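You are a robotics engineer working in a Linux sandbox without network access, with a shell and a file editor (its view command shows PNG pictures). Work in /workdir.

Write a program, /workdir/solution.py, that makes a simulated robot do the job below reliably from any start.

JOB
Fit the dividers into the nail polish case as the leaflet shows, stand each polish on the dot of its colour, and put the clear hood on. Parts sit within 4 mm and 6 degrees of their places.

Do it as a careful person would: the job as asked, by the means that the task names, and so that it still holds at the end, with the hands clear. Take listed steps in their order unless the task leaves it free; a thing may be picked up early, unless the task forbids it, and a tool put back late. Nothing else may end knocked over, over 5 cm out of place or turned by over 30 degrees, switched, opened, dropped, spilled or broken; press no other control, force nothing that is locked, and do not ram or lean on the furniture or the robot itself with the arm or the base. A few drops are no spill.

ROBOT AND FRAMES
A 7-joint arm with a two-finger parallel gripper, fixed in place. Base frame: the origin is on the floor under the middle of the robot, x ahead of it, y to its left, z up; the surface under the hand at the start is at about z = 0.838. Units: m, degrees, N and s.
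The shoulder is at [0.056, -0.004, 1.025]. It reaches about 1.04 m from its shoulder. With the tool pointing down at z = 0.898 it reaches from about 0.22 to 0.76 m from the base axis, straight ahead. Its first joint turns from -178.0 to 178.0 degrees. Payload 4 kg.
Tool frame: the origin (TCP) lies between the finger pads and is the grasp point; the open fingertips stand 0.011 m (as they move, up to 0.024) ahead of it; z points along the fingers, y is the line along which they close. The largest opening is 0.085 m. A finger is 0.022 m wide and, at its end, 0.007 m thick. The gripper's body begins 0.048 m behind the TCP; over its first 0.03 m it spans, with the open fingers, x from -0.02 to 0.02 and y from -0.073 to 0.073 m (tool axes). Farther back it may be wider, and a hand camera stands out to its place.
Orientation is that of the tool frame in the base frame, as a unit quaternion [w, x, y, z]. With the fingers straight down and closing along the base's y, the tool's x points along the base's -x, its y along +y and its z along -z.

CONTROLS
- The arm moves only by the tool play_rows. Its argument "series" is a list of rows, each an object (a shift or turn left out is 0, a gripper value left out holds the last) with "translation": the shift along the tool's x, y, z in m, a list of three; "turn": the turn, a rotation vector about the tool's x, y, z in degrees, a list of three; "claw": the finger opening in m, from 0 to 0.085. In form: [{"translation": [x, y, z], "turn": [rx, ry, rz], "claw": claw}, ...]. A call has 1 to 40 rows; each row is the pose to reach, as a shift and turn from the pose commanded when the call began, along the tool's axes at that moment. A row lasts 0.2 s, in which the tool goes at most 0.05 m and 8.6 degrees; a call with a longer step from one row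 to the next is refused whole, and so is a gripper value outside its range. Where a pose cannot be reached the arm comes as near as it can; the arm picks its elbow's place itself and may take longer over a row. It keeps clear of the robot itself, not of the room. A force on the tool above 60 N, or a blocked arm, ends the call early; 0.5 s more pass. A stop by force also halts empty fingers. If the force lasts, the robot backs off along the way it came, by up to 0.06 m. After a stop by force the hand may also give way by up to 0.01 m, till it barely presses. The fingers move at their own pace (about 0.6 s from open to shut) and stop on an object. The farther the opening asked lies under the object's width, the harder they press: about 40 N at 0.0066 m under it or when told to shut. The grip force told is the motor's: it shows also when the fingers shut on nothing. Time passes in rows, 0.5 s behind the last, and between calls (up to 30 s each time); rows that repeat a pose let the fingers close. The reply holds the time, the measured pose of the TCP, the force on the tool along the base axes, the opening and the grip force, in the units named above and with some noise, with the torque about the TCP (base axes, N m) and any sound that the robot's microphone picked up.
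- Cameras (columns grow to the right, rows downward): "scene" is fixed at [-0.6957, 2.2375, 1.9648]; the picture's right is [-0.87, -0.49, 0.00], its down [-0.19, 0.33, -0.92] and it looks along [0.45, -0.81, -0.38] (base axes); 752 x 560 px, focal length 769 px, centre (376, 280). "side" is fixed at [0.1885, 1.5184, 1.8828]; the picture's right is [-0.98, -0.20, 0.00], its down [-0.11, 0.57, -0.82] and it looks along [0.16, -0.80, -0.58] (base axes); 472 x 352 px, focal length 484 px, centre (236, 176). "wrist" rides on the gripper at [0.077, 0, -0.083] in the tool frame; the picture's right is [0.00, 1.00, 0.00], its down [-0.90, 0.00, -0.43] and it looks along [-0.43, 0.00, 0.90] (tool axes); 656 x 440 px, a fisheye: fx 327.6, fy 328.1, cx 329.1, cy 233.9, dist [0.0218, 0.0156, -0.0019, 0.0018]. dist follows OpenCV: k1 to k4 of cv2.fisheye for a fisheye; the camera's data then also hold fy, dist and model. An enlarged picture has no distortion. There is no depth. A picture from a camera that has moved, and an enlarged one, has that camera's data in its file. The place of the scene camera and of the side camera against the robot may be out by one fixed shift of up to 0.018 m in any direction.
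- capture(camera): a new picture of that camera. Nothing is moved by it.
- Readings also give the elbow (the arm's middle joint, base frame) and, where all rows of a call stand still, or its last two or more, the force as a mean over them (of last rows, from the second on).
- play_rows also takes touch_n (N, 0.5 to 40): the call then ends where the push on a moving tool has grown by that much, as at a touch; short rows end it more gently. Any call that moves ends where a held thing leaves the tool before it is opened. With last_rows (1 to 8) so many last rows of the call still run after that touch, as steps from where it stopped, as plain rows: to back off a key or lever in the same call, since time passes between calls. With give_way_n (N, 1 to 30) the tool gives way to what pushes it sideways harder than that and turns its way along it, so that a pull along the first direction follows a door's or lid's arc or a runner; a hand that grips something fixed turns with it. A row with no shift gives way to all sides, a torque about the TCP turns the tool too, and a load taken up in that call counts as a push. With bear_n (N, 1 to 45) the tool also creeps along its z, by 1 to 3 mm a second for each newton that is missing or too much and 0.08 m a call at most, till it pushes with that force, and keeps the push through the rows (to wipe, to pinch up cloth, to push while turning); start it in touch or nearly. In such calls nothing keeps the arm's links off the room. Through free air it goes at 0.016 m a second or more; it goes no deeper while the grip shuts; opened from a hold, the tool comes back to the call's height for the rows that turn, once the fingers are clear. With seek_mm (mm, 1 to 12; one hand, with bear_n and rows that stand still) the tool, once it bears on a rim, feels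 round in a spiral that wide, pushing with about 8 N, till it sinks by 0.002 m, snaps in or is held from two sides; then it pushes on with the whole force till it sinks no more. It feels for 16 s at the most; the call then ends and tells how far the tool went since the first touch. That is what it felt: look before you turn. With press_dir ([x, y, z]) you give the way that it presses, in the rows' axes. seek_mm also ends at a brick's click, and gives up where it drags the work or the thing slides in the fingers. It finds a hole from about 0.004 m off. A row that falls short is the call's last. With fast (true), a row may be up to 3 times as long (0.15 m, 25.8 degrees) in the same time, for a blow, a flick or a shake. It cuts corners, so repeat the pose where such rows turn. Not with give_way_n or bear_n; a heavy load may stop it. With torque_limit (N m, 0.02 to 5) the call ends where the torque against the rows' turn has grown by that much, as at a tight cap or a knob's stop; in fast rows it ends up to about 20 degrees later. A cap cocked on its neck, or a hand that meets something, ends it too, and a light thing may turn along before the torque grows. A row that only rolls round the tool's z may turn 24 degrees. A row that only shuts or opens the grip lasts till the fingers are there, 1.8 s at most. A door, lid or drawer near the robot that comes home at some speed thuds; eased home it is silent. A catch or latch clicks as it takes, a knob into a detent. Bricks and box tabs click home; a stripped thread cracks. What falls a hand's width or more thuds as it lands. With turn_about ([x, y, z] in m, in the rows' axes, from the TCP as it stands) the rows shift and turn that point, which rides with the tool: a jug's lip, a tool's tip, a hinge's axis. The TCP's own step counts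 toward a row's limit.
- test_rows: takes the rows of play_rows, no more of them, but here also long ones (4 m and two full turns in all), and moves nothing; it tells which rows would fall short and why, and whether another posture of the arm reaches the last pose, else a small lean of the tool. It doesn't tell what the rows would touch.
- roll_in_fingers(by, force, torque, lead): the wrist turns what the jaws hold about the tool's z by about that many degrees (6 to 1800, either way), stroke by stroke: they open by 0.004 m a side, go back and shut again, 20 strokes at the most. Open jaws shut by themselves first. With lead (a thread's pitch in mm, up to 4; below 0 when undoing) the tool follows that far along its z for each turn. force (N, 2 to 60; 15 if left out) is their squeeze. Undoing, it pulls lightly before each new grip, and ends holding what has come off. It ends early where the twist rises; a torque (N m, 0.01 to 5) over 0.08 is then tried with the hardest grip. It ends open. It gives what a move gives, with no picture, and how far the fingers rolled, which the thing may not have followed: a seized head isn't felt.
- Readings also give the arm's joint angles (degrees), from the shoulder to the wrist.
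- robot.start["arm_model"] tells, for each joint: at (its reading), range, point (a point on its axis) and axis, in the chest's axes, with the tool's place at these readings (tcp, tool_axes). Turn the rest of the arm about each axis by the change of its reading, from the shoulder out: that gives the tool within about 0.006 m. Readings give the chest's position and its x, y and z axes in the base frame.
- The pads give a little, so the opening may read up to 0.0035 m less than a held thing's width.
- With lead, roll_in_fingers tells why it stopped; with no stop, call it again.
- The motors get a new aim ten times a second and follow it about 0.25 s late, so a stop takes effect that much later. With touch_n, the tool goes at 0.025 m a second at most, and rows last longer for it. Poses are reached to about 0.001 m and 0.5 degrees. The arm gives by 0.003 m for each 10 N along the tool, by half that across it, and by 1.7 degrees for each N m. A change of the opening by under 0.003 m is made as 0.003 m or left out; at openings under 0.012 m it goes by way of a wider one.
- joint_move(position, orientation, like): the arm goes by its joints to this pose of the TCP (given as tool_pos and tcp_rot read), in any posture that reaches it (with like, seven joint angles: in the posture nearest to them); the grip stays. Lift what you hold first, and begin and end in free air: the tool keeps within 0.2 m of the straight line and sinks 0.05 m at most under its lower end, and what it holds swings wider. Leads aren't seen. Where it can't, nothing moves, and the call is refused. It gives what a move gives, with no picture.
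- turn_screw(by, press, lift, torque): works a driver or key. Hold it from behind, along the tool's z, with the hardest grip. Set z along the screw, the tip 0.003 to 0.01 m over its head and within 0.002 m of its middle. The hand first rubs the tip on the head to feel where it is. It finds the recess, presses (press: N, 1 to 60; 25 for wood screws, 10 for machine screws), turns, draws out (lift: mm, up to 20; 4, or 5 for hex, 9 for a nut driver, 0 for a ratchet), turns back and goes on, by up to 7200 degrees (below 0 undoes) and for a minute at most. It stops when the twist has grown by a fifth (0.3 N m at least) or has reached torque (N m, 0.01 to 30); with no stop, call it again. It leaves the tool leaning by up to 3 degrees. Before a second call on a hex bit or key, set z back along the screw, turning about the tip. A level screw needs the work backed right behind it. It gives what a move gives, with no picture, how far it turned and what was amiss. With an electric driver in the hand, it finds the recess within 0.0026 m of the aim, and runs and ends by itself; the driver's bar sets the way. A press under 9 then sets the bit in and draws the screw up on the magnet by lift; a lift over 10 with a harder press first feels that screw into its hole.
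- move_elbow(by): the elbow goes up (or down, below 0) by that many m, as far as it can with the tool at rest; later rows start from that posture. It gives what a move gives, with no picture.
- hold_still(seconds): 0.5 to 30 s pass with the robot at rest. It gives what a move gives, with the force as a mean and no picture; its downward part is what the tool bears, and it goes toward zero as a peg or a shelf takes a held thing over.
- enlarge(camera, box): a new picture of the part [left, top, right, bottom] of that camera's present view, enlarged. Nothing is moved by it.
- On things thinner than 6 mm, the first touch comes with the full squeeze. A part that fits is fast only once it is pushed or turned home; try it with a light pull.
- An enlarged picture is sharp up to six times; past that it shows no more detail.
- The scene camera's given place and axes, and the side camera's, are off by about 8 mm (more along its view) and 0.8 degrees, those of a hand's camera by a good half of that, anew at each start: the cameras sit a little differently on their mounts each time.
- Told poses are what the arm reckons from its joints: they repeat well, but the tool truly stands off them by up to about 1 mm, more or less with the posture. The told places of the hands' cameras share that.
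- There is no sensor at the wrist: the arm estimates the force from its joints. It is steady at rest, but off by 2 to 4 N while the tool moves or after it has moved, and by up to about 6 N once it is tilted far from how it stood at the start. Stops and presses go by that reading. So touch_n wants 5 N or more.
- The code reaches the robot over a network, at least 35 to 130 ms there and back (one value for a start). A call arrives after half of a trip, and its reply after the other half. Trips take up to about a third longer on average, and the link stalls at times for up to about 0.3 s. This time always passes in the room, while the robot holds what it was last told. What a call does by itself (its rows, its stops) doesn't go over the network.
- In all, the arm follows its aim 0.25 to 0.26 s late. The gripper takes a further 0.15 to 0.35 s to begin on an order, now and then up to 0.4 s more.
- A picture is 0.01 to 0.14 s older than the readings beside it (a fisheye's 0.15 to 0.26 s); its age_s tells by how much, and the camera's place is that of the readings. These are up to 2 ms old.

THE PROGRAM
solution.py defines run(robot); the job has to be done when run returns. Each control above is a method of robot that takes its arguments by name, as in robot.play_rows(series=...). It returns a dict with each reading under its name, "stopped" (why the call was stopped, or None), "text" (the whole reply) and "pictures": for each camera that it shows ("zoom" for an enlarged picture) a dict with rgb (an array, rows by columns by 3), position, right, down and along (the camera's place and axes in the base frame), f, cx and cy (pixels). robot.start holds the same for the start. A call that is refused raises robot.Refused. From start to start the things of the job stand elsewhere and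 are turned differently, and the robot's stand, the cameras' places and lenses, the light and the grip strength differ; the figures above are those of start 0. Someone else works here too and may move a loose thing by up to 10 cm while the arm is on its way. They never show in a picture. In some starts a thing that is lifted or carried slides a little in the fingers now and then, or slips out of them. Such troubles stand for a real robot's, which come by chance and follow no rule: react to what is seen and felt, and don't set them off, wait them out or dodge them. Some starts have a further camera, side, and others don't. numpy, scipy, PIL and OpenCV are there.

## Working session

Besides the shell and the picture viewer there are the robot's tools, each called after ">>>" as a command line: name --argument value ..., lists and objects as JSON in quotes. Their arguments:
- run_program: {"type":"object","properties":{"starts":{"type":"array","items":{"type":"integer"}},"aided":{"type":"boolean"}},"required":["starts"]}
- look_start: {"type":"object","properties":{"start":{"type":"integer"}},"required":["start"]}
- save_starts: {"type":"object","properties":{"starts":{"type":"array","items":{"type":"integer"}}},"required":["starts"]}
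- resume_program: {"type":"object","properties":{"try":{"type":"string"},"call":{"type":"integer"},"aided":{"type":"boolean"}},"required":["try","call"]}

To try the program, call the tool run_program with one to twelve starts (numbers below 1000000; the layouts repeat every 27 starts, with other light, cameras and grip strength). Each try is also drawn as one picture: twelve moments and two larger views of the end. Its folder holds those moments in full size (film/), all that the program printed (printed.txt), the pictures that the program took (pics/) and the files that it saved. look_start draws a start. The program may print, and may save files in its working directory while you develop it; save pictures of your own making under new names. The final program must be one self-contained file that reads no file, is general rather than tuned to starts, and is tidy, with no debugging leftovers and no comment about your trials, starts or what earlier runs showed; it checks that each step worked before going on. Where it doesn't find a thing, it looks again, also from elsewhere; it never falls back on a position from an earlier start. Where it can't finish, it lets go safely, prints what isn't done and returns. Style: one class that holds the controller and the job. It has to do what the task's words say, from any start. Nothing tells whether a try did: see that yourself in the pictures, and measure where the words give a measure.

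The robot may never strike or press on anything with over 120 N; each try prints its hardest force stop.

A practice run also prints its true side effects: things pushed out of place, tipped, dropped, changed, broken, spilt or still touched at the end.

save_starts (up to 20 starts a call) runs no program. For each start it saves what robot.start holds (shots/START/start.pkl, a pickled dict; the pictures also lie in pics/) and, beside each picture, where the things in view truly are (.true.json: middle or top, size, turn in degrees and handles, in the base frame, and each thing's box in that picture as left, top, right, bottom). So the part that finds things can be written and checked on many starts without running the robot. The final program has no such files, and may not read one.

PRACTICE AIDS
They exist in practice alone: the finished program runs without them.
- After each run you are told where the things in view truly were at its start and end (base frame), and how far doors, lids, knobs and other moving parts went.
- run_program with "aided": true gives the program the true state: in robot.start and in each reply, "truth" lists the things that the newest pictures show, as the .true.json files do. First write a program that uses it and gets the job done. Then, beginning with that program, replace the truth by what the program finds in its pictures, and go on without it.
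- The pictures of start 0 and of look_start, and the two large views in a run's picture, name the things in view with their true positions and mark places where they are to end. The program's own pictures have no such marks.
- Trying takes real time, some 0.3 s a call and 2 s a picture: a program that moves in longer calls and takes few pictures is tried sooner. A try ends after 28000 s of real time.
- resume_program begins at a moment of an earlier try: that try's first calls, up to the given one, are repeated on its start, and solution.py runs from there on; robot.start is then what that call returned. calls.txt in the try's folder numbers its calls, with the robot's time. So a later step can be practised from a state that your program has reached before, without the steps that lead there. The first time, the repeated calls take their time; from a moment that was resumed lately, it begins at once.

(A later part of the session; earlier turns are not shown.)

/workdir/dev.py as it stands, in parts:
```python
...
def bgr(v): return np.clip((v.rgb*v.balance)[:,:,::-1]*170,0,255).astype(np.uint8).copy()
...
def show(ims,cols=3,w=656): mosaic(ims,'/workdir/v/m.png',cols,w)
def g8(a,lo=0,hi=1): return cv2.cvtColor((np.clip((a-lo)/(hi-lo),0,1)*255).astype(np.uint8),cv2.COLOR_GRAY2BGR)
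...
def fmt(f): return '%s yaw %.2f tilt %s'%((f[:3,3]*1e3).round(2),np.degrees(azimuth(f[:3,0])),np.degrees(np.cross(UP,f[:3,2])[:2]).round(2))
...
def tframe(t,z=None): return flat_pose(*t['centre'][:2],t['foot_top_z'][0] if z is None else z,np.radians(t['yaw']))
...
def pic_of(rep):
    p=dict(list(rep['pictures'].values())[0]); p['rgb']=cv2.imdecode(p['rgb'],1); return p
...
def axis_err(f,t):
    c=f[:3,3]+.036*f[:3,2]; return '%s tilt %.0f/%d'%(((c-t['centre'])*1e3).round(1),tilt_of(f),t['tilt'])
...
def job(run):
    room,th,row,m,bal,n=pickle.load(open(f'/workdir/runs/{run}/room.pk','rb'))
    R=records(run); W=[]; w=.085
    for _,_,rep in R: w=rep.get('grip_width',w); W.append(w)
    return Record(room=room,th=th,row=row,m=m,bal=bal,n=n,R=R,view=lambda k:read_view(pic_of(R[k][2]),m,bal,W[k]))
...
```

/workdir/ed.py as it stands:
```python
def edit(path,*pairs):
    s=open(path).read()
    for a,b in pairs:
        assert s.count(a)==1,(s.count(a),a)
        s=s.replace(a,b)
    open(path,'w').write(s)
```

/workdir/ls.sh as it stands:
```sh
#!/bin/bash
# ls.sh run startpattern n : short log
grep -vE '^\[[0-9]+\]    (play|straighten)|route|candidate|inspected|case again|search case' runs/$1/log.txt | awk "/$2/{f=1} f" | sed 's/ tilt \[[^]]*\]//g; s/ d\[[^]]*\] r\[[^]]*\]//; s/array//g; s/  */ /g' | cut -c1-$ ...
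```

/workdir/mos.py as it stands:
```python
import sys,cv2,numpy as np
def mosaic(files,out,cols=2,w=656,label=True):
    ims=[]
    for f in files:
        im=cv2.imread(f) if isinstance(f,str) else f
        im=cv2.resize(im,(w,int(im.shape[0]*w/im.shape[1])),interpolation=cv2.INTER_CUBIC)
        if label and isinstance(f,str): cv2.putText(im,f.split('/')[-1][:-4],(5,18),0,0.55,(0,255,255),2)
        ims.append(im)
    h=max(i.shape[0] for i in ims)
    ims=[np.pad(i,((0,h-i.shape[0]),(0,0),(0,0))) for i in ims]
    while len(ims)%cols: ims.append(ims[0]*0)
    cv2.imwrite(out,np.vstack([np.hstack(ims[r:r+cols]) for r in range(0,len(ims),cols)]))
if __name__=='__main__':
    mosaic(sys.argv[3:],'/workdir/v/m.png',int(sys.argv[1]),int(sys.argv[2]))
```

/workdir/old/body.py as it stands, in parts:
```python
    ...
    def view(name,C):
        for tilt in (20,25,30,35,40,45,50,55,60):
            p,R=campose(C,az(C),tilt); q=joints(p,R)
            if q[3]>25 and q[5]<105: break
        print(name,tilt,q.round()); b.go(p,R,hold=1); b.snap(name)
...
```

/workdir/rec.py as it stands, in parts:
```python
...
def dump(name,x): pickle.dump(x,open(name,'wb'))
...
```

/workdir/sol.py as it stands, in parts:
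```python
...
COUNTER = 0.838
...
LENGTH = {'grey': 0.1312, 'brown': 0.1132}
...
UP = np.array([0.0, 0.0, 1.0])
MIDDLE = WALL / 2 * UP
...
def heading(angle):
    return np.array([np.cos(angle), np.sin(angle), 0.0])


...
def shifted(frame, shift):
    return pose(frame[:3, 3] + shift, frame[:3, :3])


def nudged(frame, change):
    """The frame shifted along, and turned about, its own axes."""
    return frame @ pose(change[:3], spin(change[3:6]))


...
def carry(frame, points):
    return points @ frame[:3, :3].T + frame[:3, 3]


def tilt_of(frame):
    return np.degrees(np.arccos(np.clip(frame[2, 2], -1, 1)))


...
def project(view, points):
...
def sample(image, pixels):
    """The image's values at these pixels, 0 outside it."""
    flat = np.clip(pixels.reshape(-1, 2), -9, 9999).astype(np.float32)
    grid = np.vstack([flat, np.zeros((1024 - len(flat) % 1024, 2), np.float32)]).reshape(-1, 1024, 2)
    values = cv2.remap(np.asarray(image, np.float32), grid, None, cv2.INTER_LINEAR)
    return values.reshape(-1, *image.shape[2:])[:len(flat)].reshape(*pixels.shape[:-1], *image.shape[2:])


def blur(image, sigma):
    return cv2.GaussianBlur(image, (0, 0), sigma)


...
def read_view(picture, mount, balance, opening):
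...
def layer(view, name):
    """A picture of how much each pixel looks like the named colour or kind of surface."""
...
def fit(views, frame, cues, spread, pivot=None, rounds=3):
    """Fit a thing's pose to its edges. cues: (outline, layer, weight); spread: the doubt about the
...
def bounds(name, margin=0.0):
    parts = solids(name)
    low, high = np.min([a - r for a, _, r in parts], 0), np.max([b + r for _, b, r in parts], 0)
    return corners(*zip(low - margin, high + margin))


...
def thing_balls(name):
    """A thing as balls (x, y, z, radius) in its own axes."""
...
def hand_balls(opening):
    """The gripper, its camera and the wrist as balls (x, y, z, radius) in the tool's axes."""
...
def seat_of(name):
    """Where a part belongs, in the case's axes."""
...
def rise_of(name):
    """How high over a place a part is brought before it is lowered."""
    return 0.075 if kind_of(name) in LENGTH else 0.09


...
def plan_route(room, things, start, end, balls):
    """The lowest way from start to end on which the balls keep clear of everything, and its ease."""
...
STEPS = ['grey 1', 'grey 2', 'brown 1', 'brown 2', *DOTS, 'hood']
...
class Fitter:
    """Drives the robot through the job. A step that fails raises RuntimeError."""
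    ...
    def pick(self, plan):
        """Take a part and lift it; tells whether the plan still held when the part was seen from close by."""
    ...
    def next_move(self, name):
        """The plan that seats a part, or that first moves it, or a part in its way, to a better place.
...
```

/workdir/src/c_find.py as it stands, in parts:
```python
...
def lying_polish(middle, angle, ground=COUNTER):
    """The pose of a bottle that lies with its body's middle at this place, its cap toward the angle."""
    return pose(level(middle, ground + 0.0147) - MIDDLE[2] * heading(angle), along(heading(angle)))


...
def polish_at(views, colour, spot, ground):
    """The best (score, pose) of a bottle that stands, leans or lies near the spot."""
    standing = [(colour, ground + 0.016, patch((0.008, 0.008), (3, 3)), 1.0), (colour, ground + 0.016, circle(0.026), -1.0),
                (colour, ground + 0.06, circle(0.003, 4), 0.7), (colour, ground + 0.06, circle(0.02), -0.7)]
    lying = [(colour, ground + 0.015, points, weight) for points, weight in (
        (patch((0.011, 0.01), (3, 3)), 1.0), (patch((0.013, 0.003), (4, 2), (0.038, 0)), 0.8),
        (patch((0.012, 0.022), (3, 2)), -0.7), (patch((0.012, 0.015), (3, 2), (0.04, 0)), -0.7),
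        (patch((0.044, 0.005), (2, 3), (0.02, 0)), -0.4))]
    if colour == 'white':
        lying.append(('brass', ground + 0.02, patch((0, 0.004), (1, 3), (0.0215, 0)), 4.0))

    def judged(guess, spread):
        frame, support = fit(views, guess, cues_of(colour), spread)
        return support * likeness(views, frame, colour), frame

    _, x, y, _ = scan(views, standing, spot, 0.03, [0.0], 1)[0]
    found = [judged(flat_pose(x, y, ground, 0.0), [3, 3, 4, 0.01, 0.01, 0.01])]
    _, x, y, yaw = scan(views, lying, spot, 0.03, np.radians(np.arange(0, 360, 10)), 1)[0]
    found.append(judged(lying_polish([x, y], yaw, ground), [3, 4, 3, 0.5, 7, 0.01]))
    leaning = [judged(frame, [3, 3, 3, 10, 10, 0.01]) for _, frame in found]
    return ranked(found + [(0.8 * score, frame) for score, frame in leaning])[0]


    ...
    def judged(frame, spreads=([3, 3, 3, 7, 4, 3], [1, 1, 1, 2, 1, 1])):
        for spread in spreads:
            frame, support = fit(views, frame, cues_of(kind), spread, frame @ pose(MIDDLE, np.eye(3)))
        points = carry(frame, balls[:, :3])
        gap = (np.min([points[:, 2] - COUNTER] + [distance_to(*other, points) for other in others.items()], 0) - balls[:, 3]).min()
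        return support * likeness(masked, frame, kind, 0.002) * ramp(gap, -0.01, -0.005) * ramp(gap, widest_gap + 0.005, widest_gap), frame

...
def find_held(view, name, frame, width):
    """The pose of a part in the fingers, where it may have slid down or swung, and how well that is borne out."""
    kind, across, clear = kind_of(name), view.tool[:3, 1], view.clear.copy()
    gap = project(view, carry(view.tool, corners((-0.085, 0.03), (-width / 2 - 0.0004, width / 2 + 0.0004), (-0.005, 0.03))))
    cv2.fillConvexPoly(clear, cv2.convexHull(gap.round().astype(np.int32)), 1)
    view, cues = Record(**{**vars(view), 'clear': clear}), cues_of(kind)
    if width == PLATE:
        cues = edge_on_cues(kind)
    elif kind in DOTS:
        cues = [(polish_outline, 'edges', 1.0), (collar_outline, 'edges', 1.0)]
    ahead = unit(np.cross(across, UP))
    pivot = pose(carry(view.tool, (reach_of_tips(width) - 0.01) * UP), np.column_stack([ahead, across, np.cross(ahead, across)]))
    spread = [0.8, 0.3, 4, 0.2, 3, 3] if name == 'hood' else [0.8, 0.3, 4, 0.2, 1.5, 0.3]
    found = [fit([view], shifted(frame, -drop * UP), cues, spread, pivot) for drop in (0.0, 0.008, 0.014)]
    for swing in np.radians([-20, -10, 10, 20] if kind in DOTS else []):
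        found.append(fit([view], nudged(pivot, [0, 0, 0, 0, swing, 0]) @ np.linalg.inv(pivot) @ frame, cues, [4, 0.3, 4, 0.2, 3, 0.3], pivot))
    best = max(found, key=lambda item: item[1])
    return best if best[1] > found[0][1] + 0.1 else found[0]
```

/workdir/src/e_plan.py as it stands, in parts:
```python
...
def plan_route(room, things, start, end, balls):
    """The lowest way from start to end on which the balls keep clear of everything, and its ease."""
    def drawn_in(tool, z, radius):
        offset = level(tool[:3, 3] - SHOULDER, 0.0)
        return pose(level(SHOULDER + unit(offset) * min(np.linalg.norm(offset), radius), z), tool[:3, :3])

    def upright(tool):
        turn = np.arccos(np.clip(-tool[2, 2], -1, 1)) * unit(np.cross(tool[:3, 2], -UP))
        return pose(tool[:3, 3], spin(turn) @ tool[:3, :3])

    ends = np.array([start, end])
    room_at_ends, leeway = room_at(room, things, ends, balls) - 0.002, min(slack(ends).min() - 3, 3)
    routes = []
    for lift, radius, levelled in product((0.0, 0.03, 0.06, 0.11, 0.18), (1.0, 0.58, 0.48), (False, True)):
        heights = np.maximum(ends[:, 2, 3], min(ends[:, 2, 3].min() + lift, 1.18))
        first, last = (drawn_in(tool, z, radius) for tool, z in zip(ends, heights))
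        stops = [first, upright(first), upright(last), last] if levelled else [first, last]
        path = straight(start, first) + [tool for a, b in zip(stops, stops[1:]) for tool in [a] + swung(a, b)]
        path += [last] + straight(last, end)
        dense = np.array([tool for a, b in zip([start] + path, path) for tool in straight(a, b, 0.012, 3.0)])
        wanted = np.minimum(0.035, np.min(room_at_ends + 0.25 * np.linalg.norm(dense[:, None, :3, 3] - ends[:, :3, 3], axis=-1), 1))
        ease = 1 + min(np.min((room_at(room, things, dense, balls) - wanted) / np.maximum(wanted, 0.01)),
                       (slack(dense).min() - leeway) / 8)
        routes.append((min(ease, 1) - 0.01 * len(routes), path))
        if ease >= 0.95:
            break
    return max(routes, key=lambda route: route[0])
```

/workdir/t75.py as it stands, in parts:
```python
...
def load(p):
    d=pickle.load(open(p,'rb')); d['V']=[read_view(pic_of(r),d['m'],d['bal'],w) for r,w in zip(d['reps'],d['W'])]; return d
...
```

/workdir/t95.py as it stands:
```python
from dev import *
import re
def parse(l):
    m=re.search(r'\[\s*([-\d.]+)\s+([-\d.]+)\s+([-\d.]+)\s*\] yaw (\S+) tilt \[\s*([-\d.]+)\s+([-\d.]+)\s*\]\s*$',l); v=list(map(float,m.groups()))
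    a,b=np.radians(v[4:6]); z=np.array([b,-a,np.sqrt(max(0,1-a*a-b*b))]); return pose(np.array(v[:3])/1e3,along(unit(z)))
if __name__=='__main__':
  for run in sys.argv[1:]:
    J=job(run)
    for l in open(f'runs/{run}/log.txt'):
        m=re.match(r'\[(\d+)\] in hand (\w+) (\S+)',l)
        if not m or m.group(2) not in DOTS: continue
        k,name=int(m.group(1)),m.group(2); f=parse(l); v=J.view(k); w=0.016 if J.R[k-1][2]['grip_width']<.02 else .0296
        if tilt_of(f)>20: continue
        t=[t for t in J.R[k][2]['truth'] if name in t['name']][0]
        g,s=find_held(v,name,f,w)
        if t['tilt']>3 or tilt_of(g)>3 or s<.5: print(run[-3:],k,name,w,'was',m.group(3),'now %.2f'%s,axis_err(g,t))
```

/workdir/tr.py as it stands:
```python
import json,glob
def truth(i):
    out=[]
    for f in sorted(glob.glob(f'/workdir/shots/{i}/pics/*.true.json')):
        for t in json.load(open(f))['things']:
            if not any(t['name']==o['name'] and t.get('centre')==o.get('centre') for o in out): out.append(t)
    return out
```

```bash
cd /workdir && export OMP_NUM_THREADS=1 && cat > e1.py <<'E'
from ed import edit
edit('src/c_find.py',('''        found.append(fit([view], nudged(pivot, [0, 0, 0, 0, swing, 0]) @ np.linalg.inv(pivot) @ frame, cues, [4, 0.3, 4, 0.2, 3, 0.3], pivot))
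''','''        guess = nudged(pivot, [0, 0, 0, 0, swing, 0]) @ np.linalg.inv(pivot) @ frame
        fitted, support = fit([view], guess, cues, [4, 0.3, 4, 0.2, 3, 0.3], pivot)
        found.append((fitted, support - 0.1))
'''),
('''    leaning = [judged(frame, [3, 3, 3, 10, 10, 0.01]) for _, frame in found]
''','''    tipped = [nudged(found[1][1], [0, 0.02 * pitch - 0.006, 0, pitch, 0, 0]) for pitch in (-0.33, 0.33)]
    leaning = [judged(frame, [3, 3, 3, 10, 10, 0.01]) for frame in [frame for _, frame in found] + tipped]
'''))
E
python3 e1.py; python3 t95.py 035_start{182,196,197,198,200,201} 034_start{111,182}; cat > t96.py <<'E'
from dev import *
J=job('035_start199'); V=[J.view(k) for k in range(440,446) if J.R[k][0]=='enlarge']
t=[t for t in J.R[445][2]['truth'] if 'white' in t['name']][0]
s,f=polish_at(V,'white',np.array([.269,.479,.86]),COUNTER+.004); print(s,fmt(f),axis_err(f,t))
g=lying_polish([0,0],0)
for p in (-.33,.33): h=nudged(g,[0,.02*p-.006,0,p,0,0]); print(tilt_of(h),carry(h,MIDDLE)-carry(g,MIDDLE))
E
python3 t96.py; cat t78.py | head -30
```

```text
0.6262795779167506 [268.5  499.73 870.12] yaw -173.06 tilt [52.91  6.41] [-0.5 -0.5 -1.1] tilt 112/111
108.90760723931717 [-0.00091728  0.          0.00709127]
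71.09239276068283 [-0.00091728  0.          0.00490873]
from t75 import *
ims=[]
for tag in sys.argv[1:]:
    d=load(f'v/wh/{tag}.pk'); s,f=polish_at(d['V'],'white',carry(d['f'],MIDDLE),COUNTER+.004)
    print(tag,s,fmt(f),np.round([feats(v,f) for v in d['V']],2).tolist())
    for v in d['V']: ims.append(draw(bgr(v),v,f,polish_outline,(0,0,255)))
show(ims,6,320)
```

```bash
cd /workdir && export OMP_NUM_THREADS=1 && cat > t97.py <<'E'
from t34 import *
def dry(i,room,th,row):
    F=Fitter.__new__(Fitter); F.room,F.things,F.row,F.seated,F.held=room,dict(th),row,{},None; out=[]
    if not hasattr(room,'fixed'): room.fixed={}
    room.row=row
    for name in STEPS:
        for k in range(5):
            if name not in F.things: break
            p=F.next_move(name)
            if not p: out.append(name+' NO'); del F.things[name]; break
            r=rise_of(p.name)*UP; a=shifted(F.things[p.name]@p.pick@p.grasp.tool,p.rise); b=shifted(p.goal@p.put@p.grasp.tool,r)
            del F.things[p.name]
            c=thing_balls(p.name); balls=np.vstack([hand_balls(p.grasp.width),np.column_stack([carry(np.linalg.inv(p.grasp.tool),c[:,:3]),c[:,3]])])
            e2,path=plan_route(room,F.things,a,b,balls); F.things[p.name]=p.goal
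            mid=carry(np.linalg.inv(p.grasp.tool),bounds(p.name).mean(0)); P=np.array([carry(t,mid) for t in path])
            out.append('%s %d/%d'%(p.name[:2],1e3*P[:,2].max(),1e3*carry(np.linalg.inv(row),P)[:,1].min()))
            if p.seats: F.seated[name]=seat_of(name); break
    print(i,' '.join(out),flush=True)
for i in sys.argv[1:]:
    d=pickle.load(open(f'v/room{i}.pk','rb')); dry(i,*d[:3])
E
ls v/room*.pk | wc -l; time python3 t97.py 0 1 2 3 9 10
```

```text
27
0 gr 941/-52 gr 941/-56 br 941/-60 ho 990/-252 br 941/-64 te 974/-78 bl 974/-153 pu 1000/-67 gr 974/-80 wh 974/-78 pi 974/-90 ye 974/-146 or 974/-73 re 974/-151 ho 1012/-252
1 gr 942/-15 gr 942/-55 br 942/-30 ho 990/-192 br 942/-40 te 975/-87 bl 975/-140 pu 998/-24 gr 975/-139 wh 975/-95 pi 976/-166 ye 975/-143 or 975/-125 re 975/-83 ho 1012/-192
2 gr 942/0 gr 942/-39 br 942/-19 ho 990/-204 br 942/-19 te 998/-42 bl 975/-211 pu 975/20 gr 976/-116 wh 975/-63 pi 975/-19 ye 975/-185 or 999/-59 re 975/-59 ho 1012/-204
3 gr 942/-75 gr 942/-72 br 942/-67 ho 990/-251 br 942/-64 te 975/-7 bl 975/-145 pu 975/-99 gr 999/-35 wh 975/-70 pi 984/-38 ye 977/-153 or 975/-144 re 975/-78 ho 1012/-251
9 gr 942/-93 gr 942/-96 br 942/-99 ho 990/-275 br 942/-102 te 975/-49 bl 975/-129 pu 975/-40 gr 999/-72 wh 975/-111 pi 975/-65 ye 977/-151 or 999/-108 re 975/-105 ho 1012/-275
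10 gr 942/-8 gr 942/-22 br 942/-26 ho 990/-240 br 968/-34 te 998/4 bl 999/-23 pu 998/-41 gr 999/-15 wh 975/-117 pi 980/-151 ye 975/-141 or 999/-42 re 975/-45 ho 1012/-240
real	1m49.276s
user	1m49.162s
sys	0m0.096s
```

```bash
cd /workdir && export OMP_NUM_THREADS=1 && sed -i 's/product((0.0, 0.03, 0.06, 0.11, 0.18), (1.0/product((0.0, 0.013, 0.03, 0.06, 0.11, 0.18), (1.0/' src/e_plan.py && python3 t97.py 10 2; ./ls.sh 035_start197 'LOST brown' 34 150; ./ls.sh 035_start197 'LOST pink' 60 120 | grep -vE 'SEAT|again (te|bl|pu|gr|wh)' | head -20
```

```text
10 gr 942/-8 gr 942/-22 br 942/-26 ho 990/-240 br 968/-34 te 981/4 bl 982/-23 pu 981/-41 gr 982/-15 wh 975/-117 pi 980/-151 ye 975/-141 or 982/-42 re 975/-45 ho 1012/-240
2 gr 942/0 gr 942/-39 br 942/-19 ho 990/-204 br 942/-19 te 981/-42 bl 975/-211 pu 975/20 gr 976/-116 wh 975/-63 pi 975/-19 ye 975/-185 or 982/-59 re 975/-59 ho 1012/-204
[169] LOST brown 2 [ 535.1 -342.2 956.6] yaw 3.3 None
[169] TROUBLE the brown 2 part slipped out of the fingers 
[200] hood 0.7396 [ 352.7 -440.8 838.4] yaw 93.5
[210] again grey 1 0.8438 1.0 [604.8 -95.1 850. ] yaw -94.8
[210] SEAT grey 1 0.2042
[210] again grey 2 0.8265 1.0 [564.9 -92.1 850. ] yaw -94.6
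[210] SEAT grey 2 0.1248
[210] again brown 1 0.8004 1.0 [ 583.1 -116.7 850. ] yaw -4.8
[210] SEAT brown 1 0.1561
[210] brown [0.17, 0.08, 0.06, 0.05, 0.05]
[216] stray brown 2 [(0.01, ([0.623, 0.025, 0.896])), (0.06, ([ 0.524, -0.302, 0.904])), (0.29, ([ 0.537, -0.343, 0.859]))]
[222] near brown 2 [ 0.536 -0.326 0.86 ] 0.2499 [ 536.9 -343.3 860.3] yaw 4.1
[228] near brown 2 [ 0.535 -0.342 0.957] 0.2546 [ 538.5 -340.6 849.1] yaw -178.4
[234] near brown 2 [ 0.585 -0.094 0.85 ] 0.0742 [602.3 29.8 929.4] yaw 58.8
[240] near brown 2 [ 0.605 -0.263 0.838] 0.144 [ 538. -337.5 843.9] yaw -176.4
[240] TROUBLE the brown 2 part is not in sight 
[271] hood 0.7454 [ 352.6 -440.9 838.1] yaw 92.9
[281] again grey 1 0.8529 1.0 [604.6 -95. 850. ] yaw -94.8
[281] SEAT grey 1 0.0865
[281] again grey 2 0.815 1.0 [564.7 -91.8 850. ] yaw -94.6
[281] SEAT grey 2 0.1637
[281] again brown 1 0.8433 1.0 [ 583.3 -116.6 850. ] yaw -4.9
[281] SEAT brown 1 0.5275
[281] brown [0.14, 0.11, 0.06]
[287] stray brown 2 [(0.01, ([0.616, 0.041, 0.836])), (0.07, ([ 0.53 , -0.298, 0.87 ])), (0.28, ([ 0.537, -0.342, 0.855]))]
[293] near brown 2 [ 0.536 -0.326 0.86 ] 0.0979 [ 536.8 -336. 833.7] yaw 4.1
[299] near brown 2 [ 0.535 -0.342 0.957] 0.2475 [ 536.8 -343.1 857.1] yaw 4.1
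[305] near brown 2 [ 0.585 -0.093 0.85 ] 0.0631 [597.1 26.7 913.5] yaw 59.2
[311] near brown 2 [ 0.605 -0.263 0.838] 0.03 [ 585.1 -284.1 881.5] yaw 93.8
[311] TROUBLE the brown 2 part is not in sight 
[341] hood 0.7386 [ 352.5 -440.8 838.3] yaw 93.4
[351] again grey 1 0.8554 1.0 [604.7 -95. 850. ] yaw -94.8
[351] SEAT grey 1 0.0437
[351] again grey 2 0.7851 1.0 [564.8 -91.7 850. ] yaw -94.7
[752] LOST pink [ 611. 63.5 1038.3] yaw 20.0 None
[752] TROUBLE the pink part slipped out of the fingers 
[784] hood 0.756 [ 352.6 -440.8 838.2] yaw 93.4
[794] PLAN pink [436.6 314.6 852.7] yaw 12.6 m14.6 e1.76 w29 lean 16>15 q7 -38>84 [0. 0. 0.09]
[796] again pink 0.5672 0.619 [638.3 129.4 860.7] yaw -110.6
[803] in hand pink 0.8025 [436.9 314.6 942.4] yaw -125.8
[806] lowered -0.0003
[810] again pink 0.744 0.6157 [434.5 313.9 852.7] yaw 12.8
[810] PLAN pink [436.6 326.6 838. ] yaw 12.8 m15.9 e1.10 w16 lean 18>80 q7 29>-146 [0. 0. 0.09]
[812] again pink 0.8475 0.815 [435. 314.3 852.6] yaw 13.1
[817] TROUBLE there is no place for the pink part 
[821] in hand pink 0.6766 [435.3 313.9 942.5] yaw 11.1
[824] lowered -0.003
[828] again pink 0.7896 0.7697 [430.8 313. 852.6] yaw 9.7
[856] hood 0.7637 [ 352.7 -440.9 838. ] yaw 93.3
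[866] PLAN pink [424.6 326.6 838. ] yaw 9.8 m15.5 e1.08 w16 lean 22>80 q7 17>-153 [0. 0. 0.09]
[868] again pink 0.8121 0.8188 [430.8 313.4 852.7] yaw 9.6
[875] in hand pink 0.7954 [424.7 327.1 928.9] yaw -35.1
[878] lowered 0.0022
[882] again pink 0.7677 0.6364 [425.2 326.5 838. ] yaw 9.8
```

```bash
cd /workdir && export OMP_NUM_THREADS=1 && mkdir -p v/nr && cat > t98.py <<'E'
# collects the close views of every 'near' search -> v/nr/*.pk
from dev import *
import re
for run in sys.argv[1:]:
    J=job(run)
    for l in open(f'runs/{run}/log.txt'):
        m=re.match(r'\[(\d+)\] near (\w+)( \d)? \[(.*?)\] (\S+)',l)
        if not m: continue
        k,kind=int(m.group(1)),m.group(2); ks=[j for j in range(k-5,k+1) if J.R[j][0]=='enlarge'][-3:]
        T={}
        for j in ks:
            for t in J.R[j][2]['truth']: T[t['name'],tuple(t['centre'])]=t
        pickle.dump(dict(reps=[{'pictures':J.R[j][2]['pictures']} for j in ks],m=J.m,bal=J.bal,kind=kind,spot=np.array(m.group(4).split(),float),score=float(m.group(5)),T=list(T.values()),case=J.th['case']),open(f'v/nr/{run[:3]}_{run[9:]}_{k}.pk','wb'))
E
python3 t98.py 034_start19{0,1,2,3,4,5} 035_start{111,196,197,199,200,201}; cat > t99.py <<'E'
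from dev import *
def load(p):
    d=Record(**pickle.load(open(p,'rb'))); d.V=[read_view(pic_of(r),d.m,d.bal,.085) for r in d.reps]
    d.others={'case':d.case}; d.true=None
    C=sorted([t for t in d.T if d.kind in t['name']],key=lambda t:np.linalg.norm(np.array(t['centre'][:2])-d.spot[:2])+.2*(d.kind in LENGTH and t['tilt']==0))
    d.true=C[0] if C else None
    for i,t in enumerate(d.T):
        if t is d.true: continue
        if 'divider' in t['name'] and 'board' not in t['name']: d.others[t['name'].split()[1]+' %d'%i]=tframe(t)
        elif 'nail polish' in t['name'] and 'case' not in t['name'] and t['tilt']<5: d.others[t['name'].split()[0]]=tframe(t)
        elif 'hood' in t['name']: d.others['hood']=tframe(t)
    return d
if __name__=='__main__':
    for p in sorted(glob.glob('v/nr/*.pk')):
        d=load(p); t=d.true; print(p[5:-3],d.kind,d.score,t and (round(1e3*np.linalg.norm(np.array(t['centre'][:2])-d.spot[:2])),t['tilt'],t['centre'][2]),end=' | ')
    d=load('v/nr/035_197_222.pk'); show([bgr(v) for v in d.V]+[g8(layer(v,'brown')) for v in d.V],3,450)
E
python3 t99.py
```

```text
034_190_138 grey 0.5298 (1, 90, 0.86) | 034_190_242 brown 0.4157 (123, 90, 0.86) | 034_190_254 brown 0.3821 (99, 90, 0.858) | 034_190_367 brown 0.3229 (1, 90, 0.86) | 034_191_204 grey 0.4471 (1, 56, 0.857) | 034_191_216 grey 0.3956 (57, 58, 0.857) | 034_191_228 grey 0.4272 (9, 57, 0.857) | 034_191_240 grey 0.5165 (12, 90, 0.851) | 034_191_293 grey 0.4852 (0, 90, 0.851) | 034_191_351 grey 0.4634 (0, 90, 0.851) | 034_191_403 grey 0.4984 (0, 90, 0.851) | 034_192_259 brown 0.3742 (3, 7, 0.87) | 034_193_305 brown 0.3825 (0, 0, 0.863) | 034_194_190 grey 0.6002 (1, 90, 0.86) | 034_195_316 brown 0.3495 (0, 90, 0.86) | 035_111_105 white 0.6371 (1, 0, 0.882) | 035_111_289 white 0.6221 (1, 0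, 0.882) | 035_111_378 white 0.6536 (0, 0, 0.882) | 035_111_620 orange 0.168 (1, 0, 0.882) | 035_196_154 grey 0.2807 (3, 0, 0.855) | 035_197_222 brown 0.2499 (0, 90, 0.86) | 035_197_228 brown 0.2546 (16, 90, 0.86) | 035_197_234 brown 0.0742 (22, 0, 0.867) | 035_197_240 brown 0.144 (93, 90, 0.86) | 035_197_293 brown 0.0979 (0, 90, 0.86) | 035_197_299 brown 0.2475 (16, 90, 0.86) | 035_197_305 brown 0.0631 (23, 0, 0.867) | 035_197_311 brown 0.03 (93, 90, 0.86) | 035_197_363 brown 0.2552 (0, 90, 0.86) | 035_197_369 brown 0.0229 (16, 90, 0.86) | 035_197_375 brown 0.0188 (23, 0, 0.867) | 035_197_381 brown 0.1003 (93, 90, 0.86) | 035_197_434 brown 0.2639 (0, 90, 0.86) | 035_197_83 teal 0.4416 (4, 20, 0.88) | 035_199_142 grey 0.5657 (1, 90, 0.86) | 035_199_203 grey 0.3043 (1, 90, 0.84) | 035_199_694 white 0.1456 (12, 141, 0.882) | 035_199_700 white 0.2495 (44, 141, 0.882) | 035_199_706 white 0.2846 (50, 141, 0.882) | 035_199_802 pink 0.1709 (17, 91, 0.853) | 035_199_808 pink 0.102 (76, 91, 0.853) | 035_199_814 pink 0.0887 (467, 91, 0.853) | 035_199_820 pink 0.0 (636, 91, 0.853) | 035_200_200 brown 0.6998 (2, 82, 0.867) | 035_200_259 brown 0.6211 (1, 90, 0.84) | 035_200_668 red 0.4119 (11, 38, 0.886) | 035_201_213 brown 0.3404 (1, 0, 0.863) | 035_201_77 brown 0.275 (0, 0, 0.863) | 
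```

View /workdir/v/m.png

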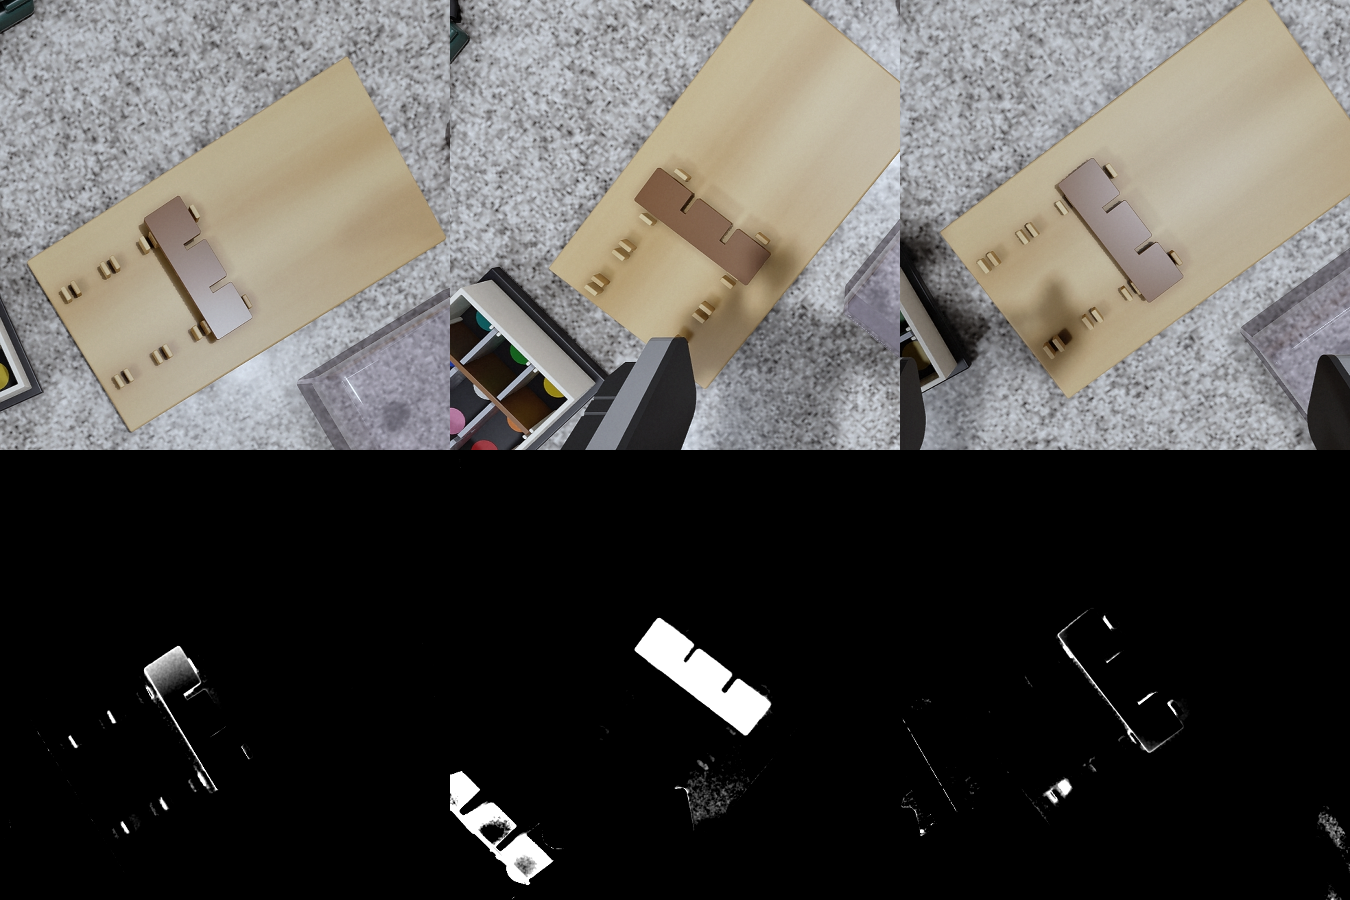

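```bash
cd /workdir && export OMP_NUM_THREADS=1 && cat > t100.py <<'E'
from t99 import *
for tag in ('035_197_222','034_190_367','034_195_316','035_200_259','035_200_200'):
    d=load(f'v/nr/{tag}.pk'); c=np.array(d.true['centre']); h=heading(np.radians(d.true['yaw']))
    out=[]
    for v in d.V:
        for x in (-.04,.04):
            r,g,b=sample(blur(v.rgb*v.balance,2),project(v,(c+x*h)[None]))[0]; out.append('%.2f/%.2f/%.2f'%(r,r-g,g-b))
    print(tag,*out)
d=load('v/nr/035_199_802.pk'); e=load('v/nr/035_199_203.pk'); f=load('v/nr/035_196_154.pk')
show([bgr(v) for v in d.V]+[g8(layer(v,'pink')) for v in d.V]+[bgr(v) for v in e.V]+[g8(layer(v,'slate')) for v in e.V]+[bgr(v) for v in f.V]+[g8(layer(v,'slate')) for v in f.V],6,320)
E
python3 t100.py
```

```text
035_197_222 1.07/0.00/-0.04 0.80/0.12/0.06 0.76/0.17/0.11 0.75/0.19/0.14 0.89/0.08/0.03 0.90/0.07/0.02
034_190_367 0.98/0.05/0.00 0.79/0.15/0.09 0.75/0.16/0.11 0.71/0.17/0.14 0.85/0.06/0.02 0.83/0.07/0.03
034_195_316 0.83/0.04/-0.00 0.64/0.12/0.08 0.72/0.16/0.12 0.69/0.18/0.14 0.74/0.06/0.03 0.74/0.06/0.03
035_200_259 0.83/0.11/0.06 1.08/0.01/-0.03 0.60/0.13/0.09 0.72/0.18/0.14 0.77/0.18/0.15 0.84/0.15/0.10
035_200_200 0.67/0.21/0.18 0.72/0.21/0.19 0.68/0.21/0.18 0.74/0.21/0.19 0.69/0.21/0.18 0.74/0.22/0.20
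```

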